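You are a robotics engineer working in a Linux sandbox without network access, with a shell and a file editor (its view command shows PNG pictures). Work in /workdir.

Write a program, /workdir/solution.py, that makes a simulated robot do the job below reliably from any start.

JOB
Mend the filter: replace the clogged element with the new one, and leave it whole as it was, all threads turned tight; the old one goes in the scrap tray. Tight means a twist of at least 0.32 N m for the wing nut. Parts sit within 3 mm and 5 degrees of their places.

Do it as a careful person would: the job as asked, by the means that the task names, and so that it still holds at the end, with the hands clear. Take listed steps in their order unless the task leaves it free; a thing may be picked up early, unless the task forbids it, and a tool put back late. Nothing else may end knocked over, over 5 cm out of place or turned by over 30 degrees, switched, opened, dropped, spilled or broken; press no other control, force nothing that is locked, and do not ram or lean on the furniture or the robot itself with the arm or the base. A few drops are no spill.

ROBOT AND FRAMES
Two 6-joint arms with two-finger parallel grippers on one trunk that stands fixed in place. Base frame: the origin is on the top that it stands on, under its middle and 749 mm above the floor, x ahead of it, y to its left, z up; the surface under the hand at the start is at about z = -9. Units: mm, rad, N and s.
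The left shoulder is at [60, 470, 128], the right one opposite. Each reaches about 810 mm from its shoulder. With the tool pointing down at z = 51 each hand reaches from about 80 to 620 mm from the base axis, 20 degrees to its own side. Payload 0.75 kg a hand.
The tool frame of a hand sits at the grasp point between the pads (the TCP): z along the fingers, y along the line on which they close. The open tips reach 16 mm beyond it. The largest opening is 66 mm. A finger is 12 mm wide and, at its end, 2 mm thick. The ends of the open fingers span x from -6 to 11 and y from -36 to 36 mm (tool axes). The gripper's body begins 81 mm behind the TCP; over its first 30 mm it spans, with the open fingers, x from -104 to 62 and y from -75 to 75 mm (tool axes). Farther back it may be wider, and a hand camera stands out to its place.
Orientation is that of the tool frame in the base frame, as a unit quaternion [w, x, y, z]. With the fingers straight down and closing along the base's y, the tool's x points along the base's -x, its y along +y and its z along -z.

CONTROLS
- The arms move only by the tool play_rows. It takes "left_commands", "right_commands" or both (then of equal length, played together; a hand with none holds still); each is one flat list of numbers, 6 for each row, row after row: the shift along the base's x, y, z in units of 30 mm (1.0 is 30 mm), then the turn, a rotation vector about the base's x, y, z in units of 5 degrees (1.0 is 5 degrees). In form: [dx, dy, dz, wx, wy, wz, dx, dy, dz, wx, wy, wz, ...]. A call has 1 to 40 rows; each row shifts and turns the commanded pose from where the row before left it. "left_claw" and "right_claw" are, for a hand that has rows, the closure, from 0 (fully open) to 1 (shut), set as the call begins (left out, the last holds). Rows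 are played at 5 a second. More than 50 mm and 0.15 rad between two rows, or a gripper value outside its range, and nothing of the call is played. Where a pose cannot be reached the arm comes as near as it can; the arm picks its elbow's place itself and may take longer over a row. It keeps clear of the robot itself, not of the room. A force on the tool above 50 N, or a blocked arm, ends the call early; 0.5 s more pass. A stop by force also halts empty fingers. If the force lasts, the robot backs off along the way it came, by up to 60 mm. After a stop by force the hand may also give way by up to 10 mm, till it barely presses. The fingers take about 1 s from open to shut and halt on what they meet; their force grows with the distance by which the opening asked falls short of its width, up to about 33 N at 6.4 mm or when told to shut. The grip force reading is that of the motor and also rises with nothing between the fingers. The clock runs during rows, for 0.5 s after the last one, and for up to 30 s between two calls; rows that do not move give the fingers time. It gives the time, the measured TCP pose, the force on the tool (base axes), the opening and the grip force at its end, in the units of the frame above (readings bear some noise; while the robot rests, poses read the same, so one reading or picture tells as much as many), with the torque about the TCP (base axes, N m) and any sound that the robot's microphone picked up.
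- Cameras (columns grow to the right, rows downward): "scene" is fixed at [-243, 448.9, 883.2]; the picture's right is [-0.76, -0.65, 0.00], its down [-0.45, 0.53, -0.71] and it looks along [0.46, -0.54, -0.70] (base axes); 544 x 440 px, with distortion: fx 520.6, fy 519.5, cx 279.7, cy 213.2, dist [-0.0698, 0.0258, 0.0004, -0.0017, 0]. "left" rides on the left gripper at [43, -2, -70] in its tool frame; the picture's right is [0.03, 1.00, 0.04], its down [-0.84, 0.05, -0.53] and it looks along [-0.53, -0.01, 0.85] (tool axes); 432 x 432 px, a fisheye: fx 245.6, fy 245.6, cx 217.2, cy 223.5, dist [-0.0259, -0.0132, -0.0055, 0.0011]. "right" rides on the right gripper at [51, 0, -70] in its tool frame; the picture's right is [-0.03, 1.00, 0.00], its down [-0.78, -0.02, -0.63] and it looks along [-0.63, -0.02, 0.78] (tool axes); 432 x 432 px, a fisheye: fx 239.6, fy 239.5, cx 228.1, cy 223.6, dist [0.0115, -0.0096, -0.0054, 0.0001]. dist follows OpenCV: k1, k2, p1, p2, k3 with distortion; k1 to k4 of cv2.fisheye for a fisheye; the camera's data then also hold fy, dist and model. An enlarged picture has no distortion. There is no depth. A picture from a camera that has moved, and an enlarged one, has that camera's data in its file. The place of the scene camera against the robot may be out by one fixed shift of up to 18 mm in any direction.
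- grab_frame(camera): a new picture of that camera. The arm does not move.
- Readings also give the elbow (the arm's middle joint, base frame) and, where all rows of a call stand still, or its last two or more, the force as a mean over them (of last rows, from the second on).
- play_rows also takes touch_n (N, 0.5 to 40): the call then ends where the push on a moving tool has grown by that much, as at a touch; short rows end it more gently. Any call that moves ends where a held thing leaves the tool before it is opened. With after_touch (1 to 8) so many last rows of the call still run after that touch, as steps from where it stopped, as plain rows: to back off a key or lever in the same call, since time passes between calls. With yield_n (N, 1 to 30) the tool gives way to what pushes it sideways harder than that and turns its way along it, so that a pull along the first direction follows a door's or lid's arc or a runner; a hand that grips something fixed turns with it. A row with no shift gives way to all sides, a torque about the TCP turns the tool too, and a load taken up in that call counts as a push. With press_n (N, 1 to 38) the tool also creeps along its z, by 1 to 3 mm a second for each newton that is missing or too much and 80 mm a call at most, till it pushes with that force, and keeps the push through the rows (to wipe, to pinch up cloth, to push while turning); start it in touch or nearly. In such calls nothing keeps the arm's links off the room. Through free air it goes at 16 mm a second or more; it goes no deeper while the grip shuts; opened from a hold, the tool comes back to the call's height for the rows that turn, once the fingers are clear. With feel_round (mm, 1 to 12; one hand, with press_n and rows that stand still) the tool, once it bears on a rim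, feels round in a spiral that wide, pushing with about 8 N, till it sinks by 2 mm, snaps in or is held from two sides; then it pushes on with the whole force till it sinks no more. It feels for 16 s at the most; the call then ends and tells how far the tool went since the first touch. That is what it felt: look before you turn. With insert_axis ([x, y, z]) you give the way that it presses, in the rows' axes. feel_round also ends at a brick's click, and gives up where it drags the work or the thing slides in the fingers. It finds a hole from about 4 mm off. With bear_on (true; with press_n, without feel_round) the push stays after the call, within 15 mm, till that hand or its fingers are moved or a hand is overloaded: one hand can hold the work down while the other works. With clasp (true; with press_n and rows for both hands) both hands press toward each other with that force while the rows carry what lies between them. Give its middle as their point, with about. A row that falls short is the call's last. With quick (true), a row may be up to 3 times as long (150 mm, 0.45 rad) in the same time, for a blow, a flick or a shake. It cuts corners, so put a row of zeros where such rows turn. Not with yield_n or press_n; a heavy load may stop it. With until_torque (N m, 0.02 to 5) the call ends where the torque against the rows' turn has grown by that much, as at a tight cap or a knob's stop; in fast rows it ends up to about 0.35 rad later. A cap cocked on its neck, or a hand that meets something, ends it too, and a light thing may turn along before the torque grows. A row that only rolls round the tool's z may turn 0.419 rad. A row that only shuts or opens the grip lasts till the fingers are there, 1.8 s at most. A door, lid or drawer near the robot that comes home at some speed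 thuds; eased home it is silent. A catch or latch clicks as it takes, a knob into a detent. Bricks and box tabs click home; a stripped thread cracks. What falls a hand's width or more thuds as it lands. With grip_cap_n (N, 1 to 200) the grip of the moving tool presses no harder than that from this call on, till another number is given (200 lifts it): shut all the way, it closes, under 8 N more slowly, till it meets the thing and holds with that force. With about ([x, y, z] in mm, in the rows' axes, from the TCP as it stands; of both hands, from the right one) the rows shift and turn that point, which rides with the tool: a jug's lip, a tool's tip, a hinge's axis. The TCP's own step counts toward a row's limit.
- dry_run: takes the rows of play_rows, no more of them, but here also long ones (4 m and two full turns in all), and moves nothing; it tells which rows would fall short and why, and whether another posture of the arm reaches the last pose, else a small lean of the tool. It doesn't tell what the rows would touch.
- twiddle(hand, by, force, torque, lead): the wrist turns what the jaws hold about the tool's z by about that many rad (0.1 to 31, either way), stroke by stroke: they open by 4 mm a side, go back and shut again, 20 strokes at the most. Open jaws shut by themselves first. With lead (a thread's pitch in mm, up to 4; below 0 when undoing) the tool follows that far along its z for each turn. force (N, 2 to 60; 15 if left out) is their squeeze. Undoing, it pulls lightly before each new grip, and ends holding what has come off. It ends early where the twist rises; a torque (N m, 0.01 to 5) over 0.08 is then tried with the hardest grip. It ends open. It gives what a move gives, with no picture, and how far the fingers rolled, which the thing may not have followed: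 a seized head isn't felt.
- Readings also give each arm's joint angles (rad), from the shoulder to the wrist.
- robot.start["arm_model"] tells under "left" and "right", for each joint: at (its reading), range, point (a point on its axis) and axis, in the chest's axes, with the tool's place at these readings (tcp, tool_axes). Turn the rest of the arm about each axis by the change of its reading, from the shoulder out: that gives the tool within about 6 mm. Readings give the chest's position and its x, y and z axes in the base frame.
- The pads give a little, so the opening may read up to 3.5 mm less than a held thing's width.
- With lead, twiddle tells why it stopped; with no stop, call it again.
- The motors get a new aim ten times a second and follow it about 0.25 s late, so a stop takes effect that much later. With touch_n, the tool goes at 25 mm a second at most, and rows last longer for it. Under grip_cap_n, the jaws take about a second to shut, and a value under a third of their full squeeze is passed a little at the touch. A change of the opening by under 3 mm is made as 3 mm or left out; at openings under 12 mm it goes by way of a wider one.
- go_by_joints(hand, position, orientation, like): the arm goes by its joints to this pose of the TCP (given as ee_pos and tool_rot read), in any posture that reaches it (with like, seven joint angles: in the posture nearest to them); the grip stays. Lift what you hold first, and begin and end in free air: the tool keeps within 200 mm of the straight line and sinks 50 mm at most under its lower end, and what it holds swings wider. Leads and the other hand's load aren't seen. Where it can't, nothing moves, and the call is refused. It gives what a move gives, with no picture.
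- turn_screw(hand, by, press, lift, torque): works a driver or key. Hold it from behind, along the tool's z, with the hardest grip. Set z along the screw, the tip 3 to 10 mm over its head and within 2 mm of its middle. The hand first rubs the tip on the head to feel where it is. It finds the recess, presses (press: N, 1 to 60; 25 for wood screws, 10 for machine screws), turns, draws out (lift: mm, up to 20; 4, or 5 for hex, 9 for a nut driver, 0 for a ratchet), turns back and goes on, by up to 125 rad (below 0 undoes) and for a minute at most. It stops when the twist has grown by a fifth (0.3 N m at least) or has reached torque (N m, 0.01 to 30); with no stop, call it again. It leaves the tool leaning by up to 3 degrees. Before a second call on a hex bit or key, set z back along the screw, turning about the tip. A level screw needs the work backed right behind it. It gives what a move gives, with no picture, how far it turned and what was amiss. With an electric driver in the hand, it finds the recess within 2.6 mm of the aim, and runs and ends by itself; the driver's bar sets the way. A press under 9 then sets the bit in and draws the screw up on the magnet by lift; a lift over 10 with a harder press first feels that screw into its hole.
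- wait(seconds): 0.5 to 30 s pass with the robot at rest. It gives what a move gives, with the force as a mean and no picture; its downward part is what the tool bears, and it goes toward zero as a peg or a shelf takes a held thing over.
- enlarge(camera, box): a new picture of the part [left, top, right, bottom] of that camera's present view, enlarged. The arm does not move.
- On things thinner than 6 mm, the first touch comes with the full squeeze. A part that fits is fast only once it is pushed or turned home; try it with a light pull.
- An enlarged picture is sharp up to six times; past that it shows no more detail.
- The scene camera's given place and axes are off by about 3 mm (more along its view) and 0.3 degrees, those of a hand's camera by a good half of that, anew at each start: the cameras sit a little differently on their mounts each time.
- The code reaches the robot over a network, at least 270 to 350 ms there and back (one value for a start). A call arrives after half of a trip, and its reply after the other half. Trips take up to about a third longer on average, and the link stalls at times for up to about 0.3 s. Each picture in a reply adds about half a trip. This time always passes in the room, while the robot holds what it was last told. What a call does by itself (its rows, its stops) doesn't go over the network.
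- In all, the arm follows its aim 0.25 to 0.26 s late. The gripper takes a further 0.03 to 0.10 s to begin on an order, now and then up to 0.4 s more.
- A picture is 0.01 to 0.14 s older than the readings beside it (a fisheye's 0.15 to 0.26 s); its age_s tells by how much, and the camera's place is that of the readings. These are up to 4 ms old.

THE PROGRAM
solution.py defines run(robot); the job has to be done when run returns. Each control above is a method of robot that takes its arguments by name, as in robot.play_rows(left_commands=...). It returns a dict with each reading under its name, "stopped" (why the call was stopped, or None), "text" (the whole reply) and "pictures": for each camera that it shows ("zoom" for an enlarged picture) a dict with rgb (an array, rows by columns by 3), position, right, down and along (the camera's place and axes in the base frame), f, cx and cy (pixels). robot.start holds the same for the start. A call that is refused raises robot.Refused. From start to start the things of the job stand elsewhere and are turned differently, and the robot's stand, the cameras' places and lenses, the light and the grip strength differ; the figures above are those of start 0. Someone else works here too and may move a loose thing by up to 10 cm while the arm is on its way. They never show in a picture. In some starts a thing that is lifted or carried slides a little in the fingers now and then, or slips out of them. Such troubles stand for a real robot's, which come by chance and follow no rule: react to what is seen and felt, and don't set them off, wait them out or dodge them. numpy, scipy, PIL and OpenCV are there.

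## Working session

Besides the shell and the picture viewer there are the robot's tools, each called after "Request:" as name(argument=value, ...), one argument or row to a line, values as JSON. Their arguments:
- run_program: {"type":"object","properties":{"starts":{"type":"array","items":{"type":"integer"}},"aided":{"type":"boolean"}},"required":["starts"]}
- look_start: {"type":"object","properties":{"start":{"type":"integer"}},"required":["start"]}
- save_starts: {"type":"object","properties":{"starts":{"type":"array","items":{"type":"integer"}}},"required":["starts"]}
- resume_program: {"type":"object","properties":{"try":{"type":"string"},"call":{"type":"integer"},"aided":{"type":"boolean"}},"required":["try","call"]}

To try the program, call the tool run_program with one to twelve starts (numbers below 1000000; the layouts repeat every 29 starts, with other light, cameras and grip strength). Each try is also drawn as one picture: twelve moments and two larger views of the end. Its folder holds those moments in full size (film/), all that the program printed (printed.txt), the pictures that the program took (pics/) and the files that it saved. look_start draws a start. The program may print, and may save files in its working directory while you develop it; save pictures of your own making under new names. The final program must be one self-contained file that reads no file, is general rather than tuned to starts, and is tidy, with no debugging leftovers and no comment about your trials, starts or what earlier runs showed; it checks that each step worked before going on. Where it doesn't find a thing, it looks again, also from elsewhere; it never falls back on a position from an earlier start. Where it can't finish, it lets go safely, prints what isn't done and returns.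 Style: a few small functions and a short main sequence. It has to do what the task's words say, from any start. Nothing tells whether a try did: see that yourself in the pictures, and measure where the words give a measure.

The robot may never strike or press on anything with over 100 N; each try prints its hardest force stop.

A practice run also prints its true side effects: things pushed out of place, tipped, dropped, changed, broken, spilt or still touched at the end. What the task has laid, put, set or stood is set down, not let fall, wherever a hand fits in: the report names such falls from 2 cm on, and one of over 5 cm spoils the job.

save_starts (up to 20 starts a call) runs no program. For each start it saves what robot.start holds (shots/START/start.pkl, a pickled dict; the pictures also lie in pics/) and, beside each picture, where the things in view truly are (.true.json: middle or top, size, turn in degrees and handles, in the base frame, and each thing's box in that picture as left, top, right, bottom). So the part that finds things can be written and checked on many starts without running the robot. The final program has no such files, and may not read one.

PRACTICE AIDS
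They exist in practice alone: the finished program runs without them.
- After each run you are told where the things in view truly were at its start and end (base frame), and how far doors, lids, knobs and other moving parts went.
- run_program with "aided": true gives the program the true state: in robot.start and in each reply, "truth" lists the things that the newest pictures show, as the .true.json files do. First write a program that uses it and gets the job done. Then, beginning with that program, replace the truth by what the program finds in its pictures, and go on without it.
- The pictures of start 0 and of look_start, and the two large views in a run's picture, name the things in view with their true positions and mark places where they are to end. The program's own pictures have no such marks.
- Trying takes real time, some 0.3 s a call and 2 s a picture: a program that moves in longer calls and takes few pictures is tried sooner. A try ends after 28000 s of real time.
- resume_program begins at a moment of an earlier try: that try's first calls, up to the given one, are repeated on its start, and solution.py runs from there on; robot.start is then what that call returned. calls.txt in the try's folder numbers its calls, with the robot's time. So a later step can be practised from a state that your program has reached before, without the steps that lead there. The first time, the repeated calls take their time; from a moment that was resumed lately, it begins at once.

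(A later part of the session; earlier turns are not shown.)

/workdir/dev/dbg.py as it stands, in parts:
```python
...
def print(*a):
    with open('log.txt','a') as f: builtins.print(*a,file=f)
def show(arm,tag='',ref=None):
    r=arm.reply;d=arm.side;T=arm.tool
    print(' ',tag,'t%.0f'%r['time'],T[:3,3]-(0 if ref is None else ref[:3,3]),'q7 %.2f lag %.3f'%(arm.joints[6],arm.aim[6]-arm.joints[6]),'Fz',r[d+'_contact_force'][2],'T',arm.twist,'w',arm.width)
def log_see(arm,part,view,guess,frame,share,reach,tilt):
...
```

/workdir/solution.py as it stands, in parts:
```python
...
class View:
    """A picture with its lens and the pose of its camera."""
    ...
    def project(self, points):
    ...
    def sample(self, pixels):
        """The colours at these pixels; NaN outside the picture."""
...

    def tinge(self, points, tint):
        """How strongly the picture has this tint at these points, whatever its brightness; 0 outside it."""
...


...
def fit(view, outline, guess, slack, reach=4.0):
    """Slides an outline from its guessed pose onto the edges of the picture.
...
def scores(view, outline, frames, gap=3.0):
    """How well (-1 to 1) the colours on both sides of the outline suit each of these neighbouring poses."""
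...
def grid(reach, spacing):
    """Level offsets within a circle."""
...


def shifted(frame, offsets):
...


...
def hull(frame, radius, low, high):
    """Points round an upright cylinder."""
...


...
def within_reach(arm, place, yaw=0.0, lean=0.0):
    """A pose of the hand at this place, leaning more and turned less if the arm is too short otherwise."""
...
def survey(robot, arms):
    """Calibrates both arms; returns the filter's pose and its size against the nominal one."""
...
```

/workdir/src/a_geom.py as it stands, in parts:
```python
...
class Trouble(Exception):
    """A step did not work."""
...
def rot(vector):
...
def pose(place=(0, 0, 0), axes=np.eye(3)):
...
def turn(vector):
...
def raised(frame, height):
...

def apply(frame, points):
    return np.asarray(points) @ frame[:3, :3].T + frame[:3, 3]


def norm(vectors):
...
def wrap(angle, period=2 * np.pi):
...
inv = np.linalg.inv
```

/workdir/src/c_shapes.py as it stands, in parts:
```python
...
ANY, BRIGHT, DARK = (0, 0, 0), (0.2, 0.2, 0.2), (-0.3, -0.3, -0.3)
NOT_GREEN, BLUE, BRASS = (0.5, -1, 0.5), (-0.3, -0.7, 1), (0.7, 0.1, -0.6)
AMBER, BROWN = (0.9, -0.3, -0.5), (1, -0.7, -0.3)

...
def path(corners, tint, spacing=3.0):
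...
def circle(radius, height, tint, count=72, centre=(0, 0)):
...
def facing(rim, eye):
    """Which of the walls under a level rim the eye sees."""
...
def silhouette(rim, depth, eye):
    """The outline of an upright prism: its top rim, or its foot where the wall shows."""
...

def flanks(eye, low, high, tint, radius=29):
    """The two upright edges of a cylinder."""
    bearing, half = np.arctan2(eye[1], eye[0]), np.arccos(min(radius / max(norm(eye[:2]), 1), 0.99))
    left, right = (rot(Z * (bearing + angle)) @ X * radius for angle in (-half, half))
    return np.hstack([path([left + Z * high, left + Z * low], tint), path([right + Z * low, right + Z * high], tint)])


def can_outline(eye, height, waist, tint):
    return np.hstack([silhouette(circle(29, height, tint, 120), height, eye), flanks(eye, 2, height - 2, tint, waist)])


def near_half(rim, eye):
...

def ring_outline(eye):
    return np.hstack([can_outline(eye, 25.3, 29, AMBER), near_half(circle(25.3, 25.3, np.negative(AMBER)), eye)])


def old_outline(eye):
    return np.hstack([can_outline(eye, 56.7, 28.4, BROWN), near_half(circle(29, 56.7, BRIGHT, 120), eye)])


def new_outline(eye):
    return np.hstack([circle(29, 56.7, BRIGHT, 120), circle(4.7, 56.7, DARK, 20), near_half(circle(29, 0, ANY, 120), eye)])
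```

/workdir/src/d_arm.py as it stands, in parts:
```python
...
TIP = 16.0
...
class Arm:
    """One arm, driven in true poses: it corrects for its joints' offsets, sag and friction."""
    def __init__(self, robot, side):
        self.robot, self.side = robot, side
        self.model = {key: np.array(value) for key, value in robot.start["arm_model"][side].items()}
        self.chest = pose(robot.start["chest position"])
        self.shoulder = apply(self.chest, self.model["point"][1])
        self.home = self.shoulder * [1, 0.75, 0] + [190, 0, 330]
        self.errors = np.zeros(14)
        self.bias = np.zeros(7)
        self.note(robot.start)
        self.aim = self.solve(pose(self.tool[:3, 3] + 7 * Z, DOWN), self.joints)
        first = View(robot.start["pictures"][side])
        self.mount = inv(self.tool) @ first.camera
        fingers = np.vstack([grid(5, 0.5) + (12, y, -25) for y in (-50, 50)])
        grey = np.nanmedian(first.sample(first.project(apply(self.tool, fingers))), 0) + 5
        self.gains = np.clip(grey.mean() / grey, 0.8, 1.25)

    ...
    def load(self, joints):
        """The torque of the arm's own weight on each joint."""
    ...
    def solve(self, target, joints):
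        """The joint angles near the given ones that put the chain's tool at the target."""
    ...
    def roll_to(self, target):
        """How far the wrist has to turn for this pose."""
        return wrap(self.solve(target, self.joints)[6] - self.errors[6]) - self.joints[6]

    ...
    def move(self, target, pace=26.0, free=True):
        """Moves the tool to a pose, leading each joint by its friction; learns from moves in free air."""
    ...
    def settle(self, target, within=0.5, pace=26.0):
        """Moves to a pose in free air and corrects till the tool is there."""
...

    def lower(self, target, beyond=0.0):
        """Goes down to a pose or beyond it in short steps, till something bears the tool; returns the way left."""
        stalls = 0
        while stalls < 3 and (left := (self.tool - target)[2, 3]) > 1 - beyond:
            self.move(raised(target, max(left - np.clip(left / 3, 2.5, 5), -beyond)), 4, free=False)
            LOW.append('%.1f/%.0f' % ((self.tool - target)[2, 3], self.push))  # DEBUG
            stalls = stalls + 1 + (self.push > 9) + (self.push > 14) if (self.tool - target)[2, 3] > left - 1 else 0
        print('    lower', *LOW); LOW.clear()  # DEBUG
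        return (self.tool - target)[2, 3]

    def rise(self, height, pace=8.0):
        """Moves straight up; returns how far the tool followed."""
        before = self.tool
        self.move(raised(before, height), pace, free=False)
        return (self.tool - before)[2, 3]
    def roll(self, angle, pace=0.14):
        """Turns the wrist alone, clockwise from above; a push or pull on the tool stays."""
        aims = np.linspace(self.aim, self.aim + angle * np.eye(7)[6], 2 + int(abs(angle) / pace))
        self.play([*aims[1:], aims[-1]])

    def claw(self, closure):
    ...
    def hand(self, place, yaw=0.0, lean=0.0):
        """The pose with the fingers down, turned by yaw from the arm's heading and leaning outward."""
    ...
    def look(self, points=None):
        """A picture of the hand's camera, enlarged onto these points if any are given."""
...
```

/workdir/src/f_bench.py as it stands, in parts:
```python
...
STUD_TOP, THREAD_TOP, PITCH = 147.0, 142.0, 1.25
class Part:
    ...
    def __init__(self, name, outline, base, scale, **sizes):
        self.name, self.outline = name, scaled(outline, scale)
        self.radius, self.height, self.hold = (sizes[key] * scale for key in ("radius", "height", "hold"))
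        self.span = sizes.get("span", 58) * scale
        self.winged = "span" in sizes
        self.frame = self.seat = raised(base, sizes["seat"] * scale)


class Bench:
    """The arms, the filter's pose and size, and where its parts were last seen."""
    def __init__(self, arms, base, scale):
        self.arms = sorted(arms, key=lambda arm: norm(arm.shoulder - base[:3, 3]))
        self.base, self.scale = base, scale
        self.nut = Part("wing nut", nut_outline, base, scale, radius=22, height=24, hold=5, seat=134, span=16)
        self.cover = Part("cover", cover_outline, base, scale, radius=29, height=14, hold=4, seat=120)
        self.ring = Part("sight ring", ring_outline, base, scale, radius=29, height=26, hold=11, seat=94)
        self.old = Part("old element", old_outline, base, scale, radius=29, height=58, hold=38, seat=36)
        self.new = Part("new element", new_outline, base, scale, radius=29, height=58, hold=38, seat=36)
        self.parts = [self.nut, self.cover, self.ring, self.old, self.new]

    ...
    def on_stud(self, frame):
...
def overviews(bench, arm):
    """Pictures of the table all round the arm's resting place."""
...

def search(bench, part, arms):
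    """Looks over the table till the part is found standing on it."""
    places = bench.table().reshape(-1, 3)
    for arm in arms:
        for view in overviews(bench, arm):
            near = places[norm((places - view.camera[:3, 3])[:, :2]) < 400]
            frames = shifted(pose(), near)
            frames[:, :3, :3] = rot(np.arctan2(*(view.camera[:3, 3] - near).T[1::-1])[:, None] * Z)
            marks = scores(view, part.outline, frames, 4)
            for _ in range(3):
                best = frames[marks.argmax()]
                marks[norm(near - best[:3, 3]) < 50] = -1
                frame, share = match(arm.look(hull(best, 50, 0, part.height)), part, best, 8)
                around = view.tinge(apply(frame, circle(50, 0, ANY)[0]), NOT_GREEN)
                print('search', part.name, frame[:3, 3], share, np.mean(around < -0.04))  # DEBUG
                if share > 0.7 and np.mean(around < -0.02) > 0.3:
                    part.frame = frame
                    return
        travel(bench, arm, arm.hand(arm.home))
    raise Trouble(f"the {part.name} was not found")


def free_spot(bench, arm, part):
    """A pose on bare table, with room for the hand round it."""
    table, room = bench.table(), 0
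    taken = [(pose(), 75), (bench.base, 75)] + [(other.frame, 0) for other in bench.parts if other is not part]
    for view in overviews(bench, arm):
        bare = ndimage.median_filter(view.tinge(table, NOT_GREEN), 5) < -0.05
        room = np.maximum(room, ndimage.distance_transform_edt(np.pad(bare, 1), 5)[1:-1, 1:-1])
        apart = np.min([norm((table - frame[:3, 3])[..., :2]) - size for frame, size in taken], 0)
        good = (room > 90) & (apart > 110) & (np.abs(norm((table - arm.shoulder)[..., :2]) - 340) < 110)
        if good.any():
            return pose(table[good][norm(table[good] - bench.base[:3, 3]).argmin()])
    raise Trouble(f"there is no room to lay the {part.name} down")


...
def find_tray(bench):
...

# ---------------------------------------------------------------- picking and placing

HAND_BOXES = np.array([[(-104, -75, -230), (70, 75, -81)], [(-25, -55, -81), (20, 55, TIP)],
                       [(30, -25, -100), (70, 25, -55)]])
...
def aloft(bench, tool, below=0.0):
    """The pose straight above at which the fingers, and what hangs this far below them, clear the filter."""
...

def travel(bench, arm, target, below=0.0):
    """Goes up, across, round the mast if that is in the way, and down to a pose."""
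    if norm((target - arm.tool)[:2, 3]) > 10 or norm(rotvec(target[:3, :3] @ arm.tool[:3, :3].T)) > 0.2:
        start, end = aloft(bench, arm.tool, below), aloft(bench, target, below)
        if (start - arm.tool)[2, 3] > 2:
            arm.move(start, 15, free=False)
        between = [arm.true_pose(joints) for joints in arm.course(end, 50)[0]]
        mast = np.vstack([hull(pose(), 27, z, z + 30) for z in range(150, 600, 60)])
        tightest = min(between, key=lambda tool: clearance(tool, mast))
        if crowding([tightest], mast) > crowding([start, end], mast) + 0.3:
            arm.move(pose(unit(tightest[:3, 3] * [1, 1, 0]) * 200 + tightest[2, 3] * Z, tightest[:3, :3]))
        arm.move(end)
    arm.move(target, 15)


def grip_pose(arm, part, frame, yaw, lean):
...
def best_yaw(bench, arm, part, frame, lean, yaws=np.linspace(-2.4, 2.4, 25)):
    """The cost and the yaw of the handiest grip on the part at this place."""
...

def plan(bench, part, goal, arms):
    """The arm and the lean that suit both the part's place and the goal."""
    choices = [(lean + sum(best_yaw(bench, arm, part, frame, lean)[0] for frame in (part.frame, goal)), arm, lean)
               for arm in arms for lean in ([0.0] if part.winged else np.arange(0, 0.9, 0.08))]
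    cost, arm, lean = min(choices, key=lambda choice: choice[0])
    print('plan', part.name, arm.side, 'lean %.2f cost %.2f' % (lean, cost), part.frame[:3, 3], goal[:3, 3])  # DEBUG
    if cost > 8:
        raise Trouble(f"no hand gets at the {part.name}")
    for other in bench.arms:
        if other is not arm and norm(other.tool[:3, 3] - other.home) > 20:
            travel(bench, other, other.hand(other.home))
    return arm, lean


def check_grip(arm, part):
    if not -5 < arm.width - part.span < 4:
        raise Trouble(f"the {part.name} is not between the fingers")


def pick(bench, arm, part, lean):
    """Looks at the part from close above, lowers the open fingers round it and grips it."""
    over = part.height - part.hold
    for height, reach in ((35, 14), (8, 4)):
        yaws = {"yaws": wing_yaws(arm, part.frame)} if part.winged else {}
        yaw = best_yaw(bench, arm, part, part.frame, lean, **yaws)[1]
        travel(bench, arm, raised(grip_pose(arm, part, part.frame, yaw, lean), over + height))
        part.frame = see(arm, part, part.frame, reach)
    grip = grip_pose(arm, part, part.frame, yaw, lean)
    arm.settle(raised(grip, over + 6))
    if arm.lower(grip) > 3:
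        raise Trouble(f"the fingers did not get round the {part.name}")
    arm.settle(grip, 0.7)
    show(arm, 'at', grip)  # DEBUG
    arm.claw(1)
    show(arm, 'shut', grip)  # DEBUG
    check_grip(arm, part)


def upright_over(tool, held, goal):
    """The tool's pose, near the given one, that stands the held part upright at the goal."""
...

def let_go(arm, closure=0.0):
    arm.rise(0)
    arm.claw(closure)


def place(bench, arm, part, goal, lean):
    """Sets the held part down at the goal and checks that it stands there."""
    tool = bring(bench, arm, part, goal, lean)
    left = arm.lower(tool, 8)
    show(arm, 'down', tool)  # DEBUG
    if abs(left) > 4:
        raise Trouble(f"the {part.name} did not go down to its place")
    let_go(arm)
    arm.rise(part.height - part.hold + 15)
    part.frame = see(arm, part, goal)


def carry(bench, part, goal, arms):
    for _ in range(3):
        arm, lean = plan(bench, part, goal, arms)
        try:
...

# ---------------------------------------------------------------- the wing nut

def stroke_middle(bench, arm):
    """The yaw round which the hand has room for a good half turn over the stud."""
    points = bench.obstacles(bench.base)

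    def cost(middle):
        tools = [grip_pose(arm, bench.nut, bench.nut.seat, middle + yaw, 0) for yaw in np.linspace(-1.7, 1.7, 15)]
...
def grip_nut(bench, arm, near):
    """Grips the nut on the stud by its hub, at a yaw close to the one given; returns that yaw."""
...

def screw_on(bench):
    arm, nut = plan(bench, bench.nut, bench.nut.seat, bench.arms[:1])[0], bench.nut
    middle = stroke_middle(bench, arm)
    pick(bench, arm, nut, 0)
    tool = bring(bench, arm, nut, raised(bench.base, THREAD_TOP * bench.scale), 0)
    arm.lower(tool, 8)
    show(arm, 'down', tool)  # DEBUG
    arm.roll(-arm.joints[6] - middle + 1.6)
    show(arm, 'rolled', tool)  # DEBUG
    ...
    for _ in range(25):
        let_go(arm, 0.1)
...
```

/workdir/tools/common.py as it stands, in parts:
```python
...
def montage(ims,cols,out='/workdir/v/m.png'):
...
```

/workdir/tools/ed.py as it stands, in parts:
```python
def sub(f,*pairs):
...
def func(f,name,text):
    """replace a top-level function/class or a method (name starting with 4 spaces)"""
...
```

Request:
run_program(
  starts=[28],
)

```text
start 28: the program ran to its end; ended at 110 s after 51 calls; force stops 0; side effects: none; picture: runs/015_start28/film.png
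truly, at the start (base frame, mm): new element middle [233.0, -32.0, 21.0], turned 75.0 degrees; sight ring middle [317.0, 29.0, 94.0], turned -89.0 degrees; filter cover middle [317.0, 29.0, 113.0], turned -89.0 degrees; wing nut middle [317.0, 29.0, 131.0], turned -89.0 degrees; clogged element middle [317.0, 29.0, 54.0], turned -89.0 degrees; scrap tray top [164.0, 268.0, -3.0], turned -119.0 degrees; scrap tray middle [164.0, 268.0, 10.0], turned -119.0 degrees; leaflet middle [519.0, -3.0, 136.0], turned -97.0 degrees; test oil bottle middle [639.0, -531.0, 108.0], turned -107.0 degrees
truly, at the end (base frame, mm): new element middle [233.0, -32.0, 21.0], turned 75.0 degrees; sight ring middle [317.0, 29.0, 94.0], turned -89.0 degrees; filter cover middle [317.0, 29.0, 113.0], turned -89.0 degrees; wing nut middle [317.0, 29.0, 131.0], turned -89.0 degrees; clogged element middle [317.0, 29.0, 54.0], turned -89.0 degrees; scrap tray top [164.0, 268.0, -3.0], turned -119.0 degrees; leaflet middle [519.0, -3.0, 136.0], turned -97.0 degrees; scrap tray middle [164.0, 268.0, 10.0], turned -119.0 degrees
```

```bash
cd /workdir && cat runs/015_start28/log.txt | cut -c1-120
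```

```text
cal [316.7  30.4  -8.3] [54.7  0.7]
    see0 wing nut 0.82 d [ 0.2 -0.  -0.5] seat [ 0.2 -0.  -0.5] tilt [0.3 0.2] hand [ 2.2 -1.4 62.6]
  off t96 [-0.1  0.6 22.4] q7 -0.93 lag -0.011 Fz 0.1 T 0.38 w 13.7
  off t97 [-0.1  0.6 22.7] q7 -1.02 lag -0.017 Fz -0.5 T 0.43 w 13.6
  off t98 [-0.7  0.2 23. ] q7 -1.12 lag -0.019 Fz 1.0 T 0.7 w 14.4
  off t99 [-1.7  0.  22.7] q7 -1.21 lag -0.027 Fz -0.1 T 0.95 w 15.4
    see1 wing nut 0.76 d [-0.8  0.3  0.4] seat [-0.6  0.2 -0.1] tilt [ 0.2 -1.3] hand [ 0.9  0.8 22.8]
  off t101 [-1.7 -0.1 22.7] q7 -1.23 lag -0.108 Fz -0.2 T 3.38 w 15.7
TEXT 102.6 left stops so far: 1 stopped in row 2 (left hand): the arm was blocked; the commanded pose is now the measure
  x t103 [-1.8 -0.  22.7] q7 -1.23 lag 0.000 Fz 0.1 T 0.39 w 15.8
TEXT 104.0 left stops so far: 1
TEXT 106.1 left stops so far: 1
TEXT 109.8 left stops so far: 1
```

View /workdir/v/m.png

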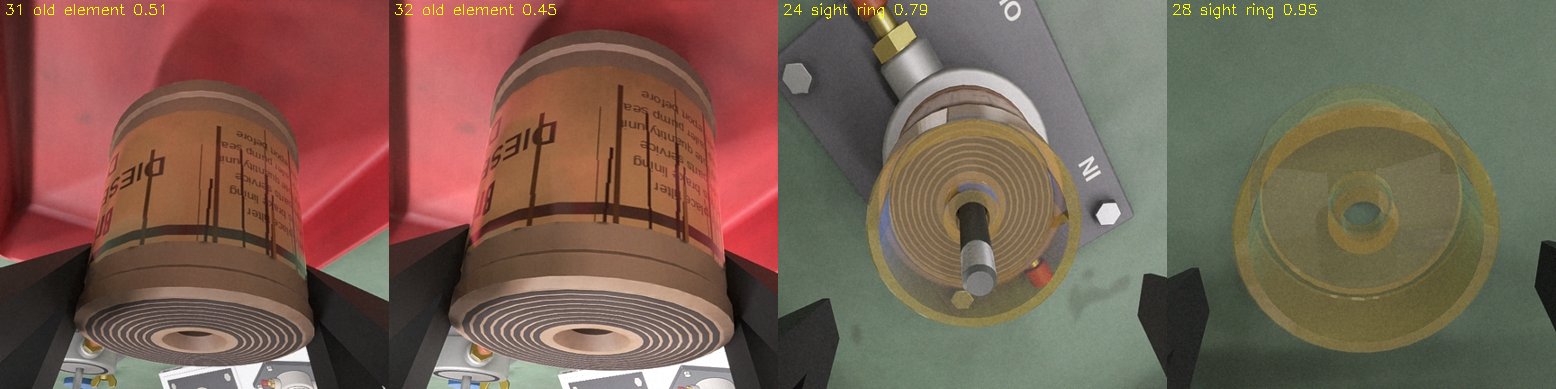

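```bash
cd /workdir
cat > /tmp/p.py <<'E'
import sys;sys.path.insert(0,'/workdir/tools')
from ed import *
F='src/d_arm.py'
sub(F,'''        self.errors = np.zeros(14)
''','''        self.sense = np.sign(self.model["axis"][6] @ self.model["tool_axes"][2])
        self.errors = np.zeros(14)
        self.part = None
''',
'''return wrap(self.solve(target, self.joints)[6] - self.errors[6]) - self.joints[6]''','''return self.sense * (wrap(self.solve(target, self.joints)[6] - self.errors[6]) - self.joints[6])''',
'self.aim + angle * np.eye(7)[6]','self.aim + self.sense * angle * np.eye(7)[6]')
func(F,'    lower','''
    def lower(self, target, beyond=0.0):
        """Goes down to a pose or beyond it in short steps, till something bears the tool; returns the way left."""
        pushes, stalls = [3.0], 0
        while (left := (self.tool - target)[2, 3]) > 1 - beyond and stalls < 5:
            self.move(raised(target, max(left - np.clip(left / 3, 2.5, 6), -beyond) - stalls), 5, free=False)
            LOW.append('%.1f/%.0f' % ((self.tool - target)[2, 3], self.push))  # DEBUG
            if (self.tool - target)[2, 3] < left - 1:
                pushes, stalls = pushes + [self.push], 0
            else:
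                stalls += 5 if self.push > np.percentile(pushes, 30) + 8 else 1
        print('    lower', *LOW[-7:]); LOW.clear()  # DEBUG
        return left
''')
func('src/c_shapes.py','can_outline','')
func('src/c_shapes.py','ring_outline','''
def ring_outline(eye):
    return np.hstack([silhouette(circle(29, 25.3, AMBER, 120), 25.3, eye), flanks(eye, 2, 23, AMBER, 29),
                      near_half(circle(25.3, 25.3, np.negative(AMBER)), eye)])
''')
func('src/c_shapes.py','old_outline','''
def old_outline(eye):
    top = circle(29, 56.7, BROWN, 120)
    top[2, facing(top, eye)] = BRIGHT
    return np.hstack([top, near_half(circle(29, 0, NOT_BLUE, 120), eye), flanks(eye, 8, 46, NOT_BLUE, 28.4)])
''')
sub('src/c_shapes.py','AMBER, BROWN = (0.9, -0.3, -0.5), (1, -0.7, -0.3)','AMBER, BROWN, NOT_BLUE = (0.9, -0.3, -0.5), (1, -0.7, -0.3), (0.1, 0, -0.8)','tint, radius=29','tint, radius')
s=open('/workdir/src/f_bench.py').read()
a=s.index('\n\n# ---------------------------------------------------------------- picking');b=s.index('\n\n# ---------------------------------------------------------------- the wing nut')
open('/workdir/src/f_bench.py','w').write(s[:a]);open('/workdir/src/g_hand.py','w').write(s[a:b]);open('/workdir/src/h_nut.py','w').write(s[b:])
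F='src/f_bench.py'
func(F,'match','''
def match(view, part, frames, tilt=0.01):
    """The likeliest pose of a part, at or near one of these, and the share of its outline that shows there."""
    best = frames[scores(view, part.outline, frames, 1.5).argmax()]
    frame, _, share = fit(view, part.outline, best, [2, 2, 2, tilt, tilt, 0.2], 1.5)
    return frame, share
''')
func(F,'see','''
def sight(arm, part, guess, reach, heights=(-3, 0, 3)):
    """Looks for a part standing close to a guess, as match."""
    view = arm.look(hull(guess, part.radius + reach + 5, min(heights), max(heights) + part.height))
    frames = shifted(guess, np.vstack([grid(reach, max(reach / 8, 1)) + Z * z for z in heights]))
    if part.winged:
        frames = np.vstack([frames @ turn(Z * yaw) for yaw in np.arange(-12, 13) * np.pi / 24])
    log_see(arm, part, view, guess, *match(view, part, frames), reach, 0)  # DEBUG
    return match(view, part, frames)


def see(arm, part, guess, reach=6.0, heights=(-3, 0, 3)):
    """Measures anew where a part stands."""
    frame, share = sight(arm, part, level(guess), reach, heights)
    if share < 0.5:
        raise Trouble(f"the {part.name} is not where it was expected")
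    part.frame = level(frame)
''')
sub('src/a_geom.py','''def apply(''','''def heading(vector):
    return np.arctan2(vector[1], vector[0])


def level(frame):
    return pose(frame[:3, 3], rot(Z * heading(frame[:, 0])))


def apply(''')
func(F,'free_spot','''
def room_on(table, view):
    """For each point of the table: how far round it the picture shows plain green."""
    shades = ndimage.median_filter(np.log(np.nan_to_num(view.sample(view.project(table))) + 20), (3, 3, 1))
    plain = ndimage.morphological_gradient(shades, (3, 3, 1)).max(-1) < 0.2
    green = ndimage.median_filter(view.tinge(table, NOT_GREEN), 7) < -0.015
    return ndimage.distance_transform_edt(np.pad(plain & green, 1), 5)[1:-1, 1:-1]


def free_spot(bench, arm, part):
    """A pose on bare table, with room for the hand round it."""
    table = bench.table()
    taken = [(pose(), 75), (bench.base, 75)] + [(other.frame, 0) for other in bench.parts if other is not part]
    apart = np.min([norm((table - frame[:3, 3])[..., :2]) - size for frame, size in taken], 0)
    handy = (apart > 105) & (np.abs(norm((table - arm.shoulder)[..., :2]) - 340) < 120)
    for room in (85, 60):
        for view in overviews(bench, arm):
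            spots = table[handy & (room_on(table, view) > room)]
            if len(spots):
                return pose(spots[norm(spots - bench.base[:3, 3]).argmin()])
    raise Trouble(f"there is no room to lay the {part.name} down")
''')
sub(F,'def search(bench, part, arms):','def search(bench, part):','''    for arm in arms:
        for view in overviews(bench, arm):
            near''','''    for arm in sorted(bench.arms, key=lambda arm: norm(arm.shoulder - part.frame[:3, 3] + 100 * Y)):
        for view in overviews(bench, arm):
            near''','''match(arm.look(hull(best, 50, 0, part.height)), part, best, 8)''','sight(arm, part, best, 8)','part.frame = frame\n','part.frame = level(frame)\n')
F='src/g_hand.py'
sub(F,'def travel(bench, arm, target, below=0.0):','def travel(bench, arm, target):','''        start, end = aloft(''','''        below = arm.part.hold if arm.part else 0
        start, end = aloft(''',
'for height, reach in ((35, 14), (8, 4)):','for height, reach in ((max(over + 35, 70), 14), (over + 8, 4)):','lean), over + height))','lean), height))',
'part.frame = see(arm, part, part.frame, reach)','see(arm, part, part.frame, reach)',
'''    show(arm, 'at', grip)  # DEBUG
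    arm.claw(1)
    show(arm, 'shut', grip)  # DEBUG
    check_grip(arm, part)
''','''    seize(arm, part)
    show(arm, 'shut', grip)  # DEBUG
''')
func(F,'check_grip','''
def holds(arm, part):
    return arm.part is part and -5 < arm.width - part.span < 4


def seize(arm, part):
    arm.claw(1)
    arm.part, part.held = part, inv(arm.tool) @ part.frame
    if not holds(arm, part):
        raise Trouble(f"the fingers did not close on the {part.name}")


def check_hold(arm, part):
    """Measures how the part sits in the fingers, in which it may have slid."""
    if not holds(arm, part):
        raise Trouble(f"the {part.name} has left the fingers")
    tips, slides = pose(Z * TIP), grid(10, 1.25)[:, [0, 2, 1]]
    frames = np.vstack([arm.tool @ shifted(tips @ turn(Y * swing) @ inv(tips) @ part.held, slides)
                        for swing in np.linspace(-0.3, 0.3, 13)])
    view = arm.look(hull(arm.tool @ part.held, part.radius + 10, 0, part.height))
    frame, share = match(view, part, frames, 0.03)
    log_see(arm, part, view, arm.tool @ part.held, frame, share, 10, 1)  # DEBUG
    if share > 0.5:
        part.held = inv(arm.tool) @ frame
    return share > 0.5
''')
func(F,'bring','''
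def bring(bench, arm, part, goal, tool):
    """Carries the held part to above the goal; returns the tool's pose, near the one given, that puts it there."""
    entry = bench.stud_top - goal[2, 3] if bench.on_stud(goal) else 50
    travel(bench, arm, raised(upright_over(tool, part.held, goal), entry + 20))
    for _ in range(2):
        check_hold(arm, part)
        tool = upright_over(tool, part.held, goal)
        arm.settle(raised(tool, entry + 6), 0.4 if bench.on_stud(goal) else 1.5)
    return tool


def slip_on(bench, arm, part, goal, tool):
    """Lowers the held part over the stud, feeling round for it if the hole misses."""
    tool, offsets = bring(bench, arm, part, goal, tool), grid(2.6, 1.1)
    for offset in offsets[np.argsort(norm(offsets))]:
        target = pose(offset) @ tool
        if offset.any():
            arm.rise(4)
            arm.settle(raised(target, (arm.tool - target)[2, 3]))
        left = arm.lower(target, 6)
        show(arm, 'slip', tool)  # DEBUG
        if left < 2.5 and holds(arm, part):
            return
    raise Trouble(f"the {part.name} does not go onto the stud")
''')
func(F,'let_go','''
def let_go(arm, closure=0.0):
    arm.rise(0)
    arm.claw(closure)
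    arm.part = None
''')
func(F,'place','''
def place(bench, arm, part, goal, lean):
    """Sets the held part down at the goal and checks that it stands there."""
    tool = grip_pose(arm, part, goal, best_yaw(bench, arm, part, goal, lean)[1], lean)
    if bench.on_stud(goal):
        slip_on(bench, arm, part, goal, tool)
    elif abs(arm.lower(bring(bench, arm, part, goal, tool), 15)) > 12:
        raise Trouble(f"the {part.name} did not come down on the table")
    let_go(arm)
    part.frame = level(arm.tool @ part.held)
    arm.rise(part.height - part.hold + 15)
    see(arm, part, part.frame, 10)
    if bench.on_stud(goal) and norm((part.frame - goal)[:3, 3]) > 2.8:
        raise Trouble(f"the {part.name} is not seated")
''')
func(F,'carry','')
sub('src/f_bench.py','''        self.base, self.scale = base, scale
''','''        self.base, self.scale = base, scale
        self.stud_top = base[2, 3] + STUD_TOP * scale
''','''sizes["seat"] * scale)
''','''sizes["seat"] * scale)
        self.held = None
''')
F='src/h_nut.py'
sub(F,'''    arm.claw(1)
    check_grip(arm, nut)
''','''    seize(arm, nut)
''')
func(F,'unscrew','''
def lift_nut(bench, arm):
    """Pulls lightly on the held nut; tells whether it has come off the stud."""
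    nut = bench.nut
    if arm.rise(4) < 1.5 or arm.rise(5) < 2:
        return False
    see(arm, nut, nut.frame, 2, range(0, 14, 2))
    nut.held = inv(arm.tool) @ nut.frame
    return nut.frame[2, 3] > bench.stud_top - 2


def unscrew(bench, arm):
    """Turns the nut off in half turns; ends holding it."""
    nut, middle = bench.nut, stroke_middle(bench, arm)
    travel(bench, arm, raised(grip_pose(arm, nut, nut.frame, middle, 0), 40))
    see(arm, nut, nut.seat, 2, range(0, 10, 2))
    for _ in range(25):
        arm.roll(grip_nut(bench, arm, middle - HALF_STROKE) - middle - HALF_STROKE)
        show(arm, 'off', nut.seat)  # DEBUG
        see(arm, nut, nut.frame, 2)
        if (nut.frame - bench.base)[2, 3] > (THREAD_TOP - 1.3) * bench.scale and lift_nut(bench, arm):
            return
        let_go(arm, 0.1)
    raise Trouble("the wing nut does not come off")
''')
sub(F,'''the wing nut

''','''the wing nut

HALF_STROKE = 1.6
TIGHT = 0.75


''')
func(F,'screw_on','''
def turn_down(arm, angle, step):
    """Turns the held nut clockwise, in ever shorter steps as it resists; tells whether it has come tight."""
    while angle > 0.01:
        arm.roll(min(step, angle))
        angle -= step
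        if arm.twist > 0.27:
            show(arm, 'tight')  # DEBUG
            step = 0.025
        if arm.twist > TIGHT:
            return True
    return False


def screw_on(bench, arm):
    """Sets the held nut on the stud and turns it down in half turns till it is tight on the cover."""
    nut, middle = bench.nut, stroke_middle(bench, arm)
    start = raised(bench.base, THREAD_TOP * bench.scale)
    yaw = middle + HALF_STROKE
    slip_on(bench, arm, nut, start, grip_pose(arm, nut, start, yaw, 0))
    nut.frame = start
    for stroke in range(25):
        wary = stroke == 0 or (nut.frame - nut.seat)[2, 3] < 2
        tight = turn_down(arm, yaw - middle + HALF_STROKE, 0.13 if wary else 0.8)
        show(arm, 'on', nut.seat)  # DEBUG
        let_go(arm, 0.1)
        see(arm, nut, nut.frame, 2)
        if tight:
            break
        yaw = grip_nut(bench, arm, middle + HALF_STROKE)
        arm.rise(-2)
    arm.rise(40)
    if not tight or (nut.frame - nut.seat)[2, 3] > 1.5:
        raise Trouble("the wing nut did not come tight on the cover")
''')
open('/workdir/src/i_main.py','w').write('''

# ---------------------------------------------------------------- the job

def relocate(bench, arm, part):
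    """Finds a part again: where it was last seen, on the stud, or anywhere on the table."""
    for guess in (part.frame, part.seat):
        travel(bench, arm, within_reach(arm, guess[:3, 3] * [1, 1, 0] + Z * (bench.stud_top + 60)))
        frame, share = sight(arm, part, level(guess), 20, range(-3, 10, 3))
        if share > 0.6:
            part.frame = level(frame)
            return
    arm.robot.grab_frame(camera='scene')  # DEBUG
    search(bench, part)


def recover(bench, arm, part, lean):
    """Leaves the hand empty and the part standing at a known place."""
    arm.rise(0)
    if holds(arm, part) and not (part.winged and bench.on_stud(arm.tool) and not lift_nut(bench, arm)):
        place(bench, arm, part, free_spot(bench, arm, part), lean)
    else:
        let_go(arm)
        arm.move(aloft(bench, arm.tool), 15, free=False)
        relocate(bench, arm, part)


def transfer(bench, part, find_goal):
    """Takes a part to a goal; after a mishap it finds the part again and starts over."""
    arm = lean = None
    for _ in range(5):
        try:
            if arm:
                recover(bench, arm, part, lean)
            goal = find_goal()
            arm, lean = plan(bench, part, goal)
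            if part.winged and bench.on_stud(part.frame):
                unscrew(bench, arm)
            else:
                pick(bench, arm, part, lean)
            if part.winged and bench.on_stud(goal):
                screw_on(bench, arm)
            else:
                place(bench, arm, part, goal, lean)
            return
        except Trouble as trouble:
            print(f"Trying again: {trouble}")
    raise Trouble(f"the {part.name} could not be moved")


def run(robot):
    arms = [Arm(robot, side) for side in ("left", "right")]
    try:
        bench = Bench(arms, *survey(robot, arms))
        search(bench, bench.new)
        for part in (bench.nut, bench.cover, bench.ring):
            transfer(bench, part, lambda: free_spot(bench, bench.arms[0], part))
        transfer(bench, bench.old, lambda: find_tray(bench))
        for part in (bench.new, bench.ring, bench.cover, bench.nut):
            transfer(bench, part, lambda: part.seat)
        travel(bench, bench.arms[0], bench.arms[0].hand(bench.arms[0].home))
        print("Done")
    except Trouble as trouble:
        print(f"Not done: {trouble}")
''')
sub('src/g_hand.py','def plan(bench, part, goal, arms):','def plan(bench, part, goal):','for arm in arms for lean','for arm in bench.arms for lean')
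sub('dev/dbg.py',"builtins.print(*a,file=f)\n","builtins.print(*a,file=f)\n    if str(a[0]).startswith(('Trying','Not done','Done')): builtins.print(*a)\n")
E
python3 /tmp/p.py; cat > mk.sh <<'E'
cd /workdir; cat src/*.py dev/dbg.py > solution.py; python3 -B -c "import solution"
E
sh mk.sh
cat > tools/room.py <<'E'
from common import *
class R: pass
ims=[]
for s in range(40):
    rb=R();rb.start=pickle.load(open(f'/workdir/shots/{s}/start.pkl','rb'))
    for c in('left',):
        a=Arm(rb,c);v=View(rb.start['pictures'][c],a.gains);b=Bench([],pose([250,0,-5]),1);t=b.table();r=room_on(t,v)
        im=np.nan_to_num(v.sample(v.project(t)));im[r==0]*=[1,.4,.4];im[r>85]*=[.6,.6,1.6];ims.append(np.clip(im,0,255).astype(np.uint8)[:,90:])
montage(ims,8)
E
cd tools; python3 room.py
```

```text
(no output)
```

View /workdir/v/m.png

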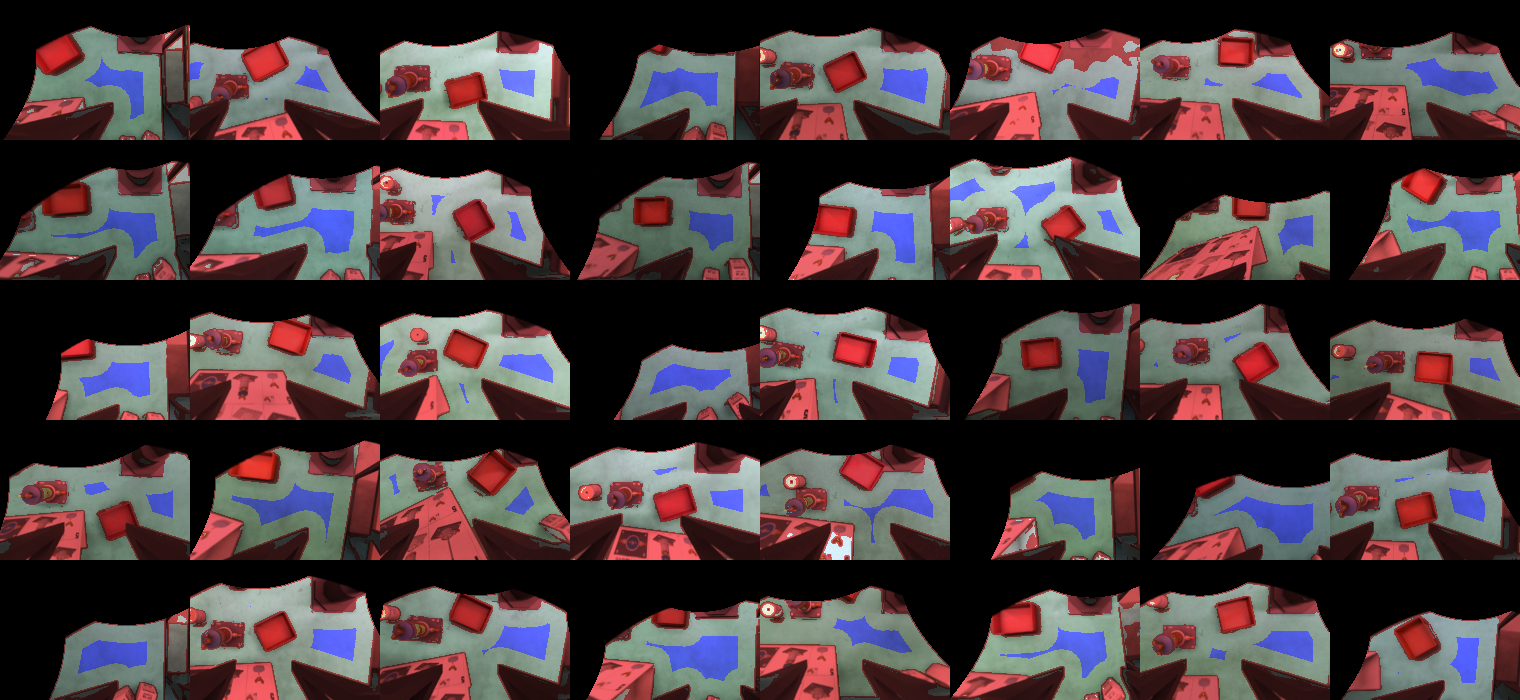

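```bash
cd /workdir && cat > /tmp/p.py <<'E'
import sys;sys.path.insert(0,'/workdir/tools')
from ed import *
sub('src/f_bench.py','''    for room in (85, 60):
        for view in overviews(bench, arm):
            spots = table[handy & (room_on(table, view) > room)]
            if len(spots):
                return pose(spots[norm(spots - bench.base[:3, 3]).argmin()])
''','''    for least in (85, 60):
        for view in overviews(bench, arm):
            room = room_on(table, view) * handy
            costs = norm(table - bench.base[:3, 3]) - 2 * np.minimum(room, 115)
            if room.max() > least:
                return pose(table[room > least][costs[room > least].argmin()])
''')
E
python3 /tmp/p.py; sh mk.sh
```

```text
(no output)
```

Request:
run_program(
  starts=[16,28],
)

```text
start 16: the program ran to its end; ended at 1258 s after 631 calls; force stops 0; side effects: none; picture: runs/016_start16/film.png
truly, at the start (base frame, mm): new element middle [155.0, -274.0, 28.0], turned -106.0 degrees; sight ring middle [235.0, -138.0, 108.0], turned -88.0 degrees; filter cover middle [235.0, -138.0, 128.0], turned -88.0 degrees; wing nut middle [235.0, -138.0, 148.0], turned -88.0 degrees; clogged element middle [235.0, -138.0, 65.0], turned -88.0 degrees; scrap tray top [209.0, 155.0, 3.0], turned -84.0 degrees; diesel filter box middle [577.0, 419.0, 34.0], turned -112.0 degrees; diesel filter box middle [581.0, 539.0, 34.0], turned -100.0 degrees; leaflet middle [492.0, -68.0, 123.0], turned -101.0 degrees
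truly, at the end (base frame, mm): new element middle [155.0, -274.0, 28.0], turned -106.0 degrees; sight ring middle [287.0, -467.0, 12.0], turned -150.0 degrees; filter cover middle [12.0, -180.0, 6.0], turned -50.0 degrees; wing nut middle [301.0, -339.0, 11.0], turned 42.0 degrees; clogged element middle [211.0, 153.0, 32.0], turned -78.0 degrees; scrap tray top [209.0, 155.0, 3.0], turned -84.0 degrees; scrap tray middle [209.0, 155.0, 16.0], turned -84.0 degrees; diesel filter box middle [577.0, 419.0, 34.0], turned -112.0 degrees; leaflet middle [492.0, -68.0, 123.0], turned -101.0 degrees
Trying again: the old element is not where it was expected
Trying again: the old element was not found
Trying again: the old element was not found
Trying again: the old element was not found
Trying again: the old element was not found
Not done: the old element could not be moved

start 28: the program ran to its end; ended at 388 s after 166 calls; force stops 0; side effects: us filter nut is still touched; picture: runs/016_start28/film.png
truly, at the start (base frame, mm): new element middle [233.0, -32.0, 21.0], turned 75.0 degrees; sight ring middle [317.0, 29.0, 94.0], turned -89.0 degrees; filter cover middle [317.0, 29.0, 113.0], turned -89.0 degrees; wing nut middle [317.0, 29.0, 131.0], turned -89.0 degrees; clogged element middle [317.0, 29.0, 54.0], turned -89.0 degrees; scrap tray top [164.0, 268.0, -3.0], turned -119.0 degrees; scrap tray middle [164.0, 268.0, 10.0], turned -119.0 degrees; leaflet middle [519.0, -3.0, 136.0], turned -97.0 degrees; test oil bottle middle [639.0, -531.0, 108.0], turned -107.0 degrees
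truly, at the end (base frame, mm): new element middle [233.0, -32.0, 21.0], turned 75.0 degrees; sight ring middle [317.0, 29.0, 94.0], turned -89.0 degrees; filter cover middle [317.0, 29.0, 113.0], turned -89.0 degrees; wing nut middle [299.0, 48.0, 218.0], turned -130.0 degrees; clogged element middle [317.0, 29.0, 54.0], turned -89.0 degrees; scrap tray top [164.0, 268.0, -3.0], turned -119.0 degrees; leaflet middle [519.0, -3.0, 136.0], turned -97.0 degrees; scrap tray middle [164.0, 268.0, 10.0], turned -119.0 degrees
Trying again: the wing nut is not where it was expected
Trying again: the wing nut is not where it was expected
Trying again: the wing nut is not where it was expected
Trying again: the wing nut is not where it was expected
Trying again: the wing nut is not where it was expected
Not done: the wing nut could not be moved
```

```bash
cd /workdir; wc -l src/*.py dev/dbg.py; cat mk.sh
```

```text
   78 src/a_geom.py
   98 src/b_view.py
  103 src/c_shapes.py
  176 src/d_arm.py
  116 src/e_cal.py
  144 src/f_bench.py
  171 src/g_hand.py
   93 src/h_nut.py
   64 src/i_main.py
   21 dev/dbg.py
 1064 total
cd /workdir; cat src/*.py dev/dbg.py > solution.py; python3 -B -c "import solution"
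```

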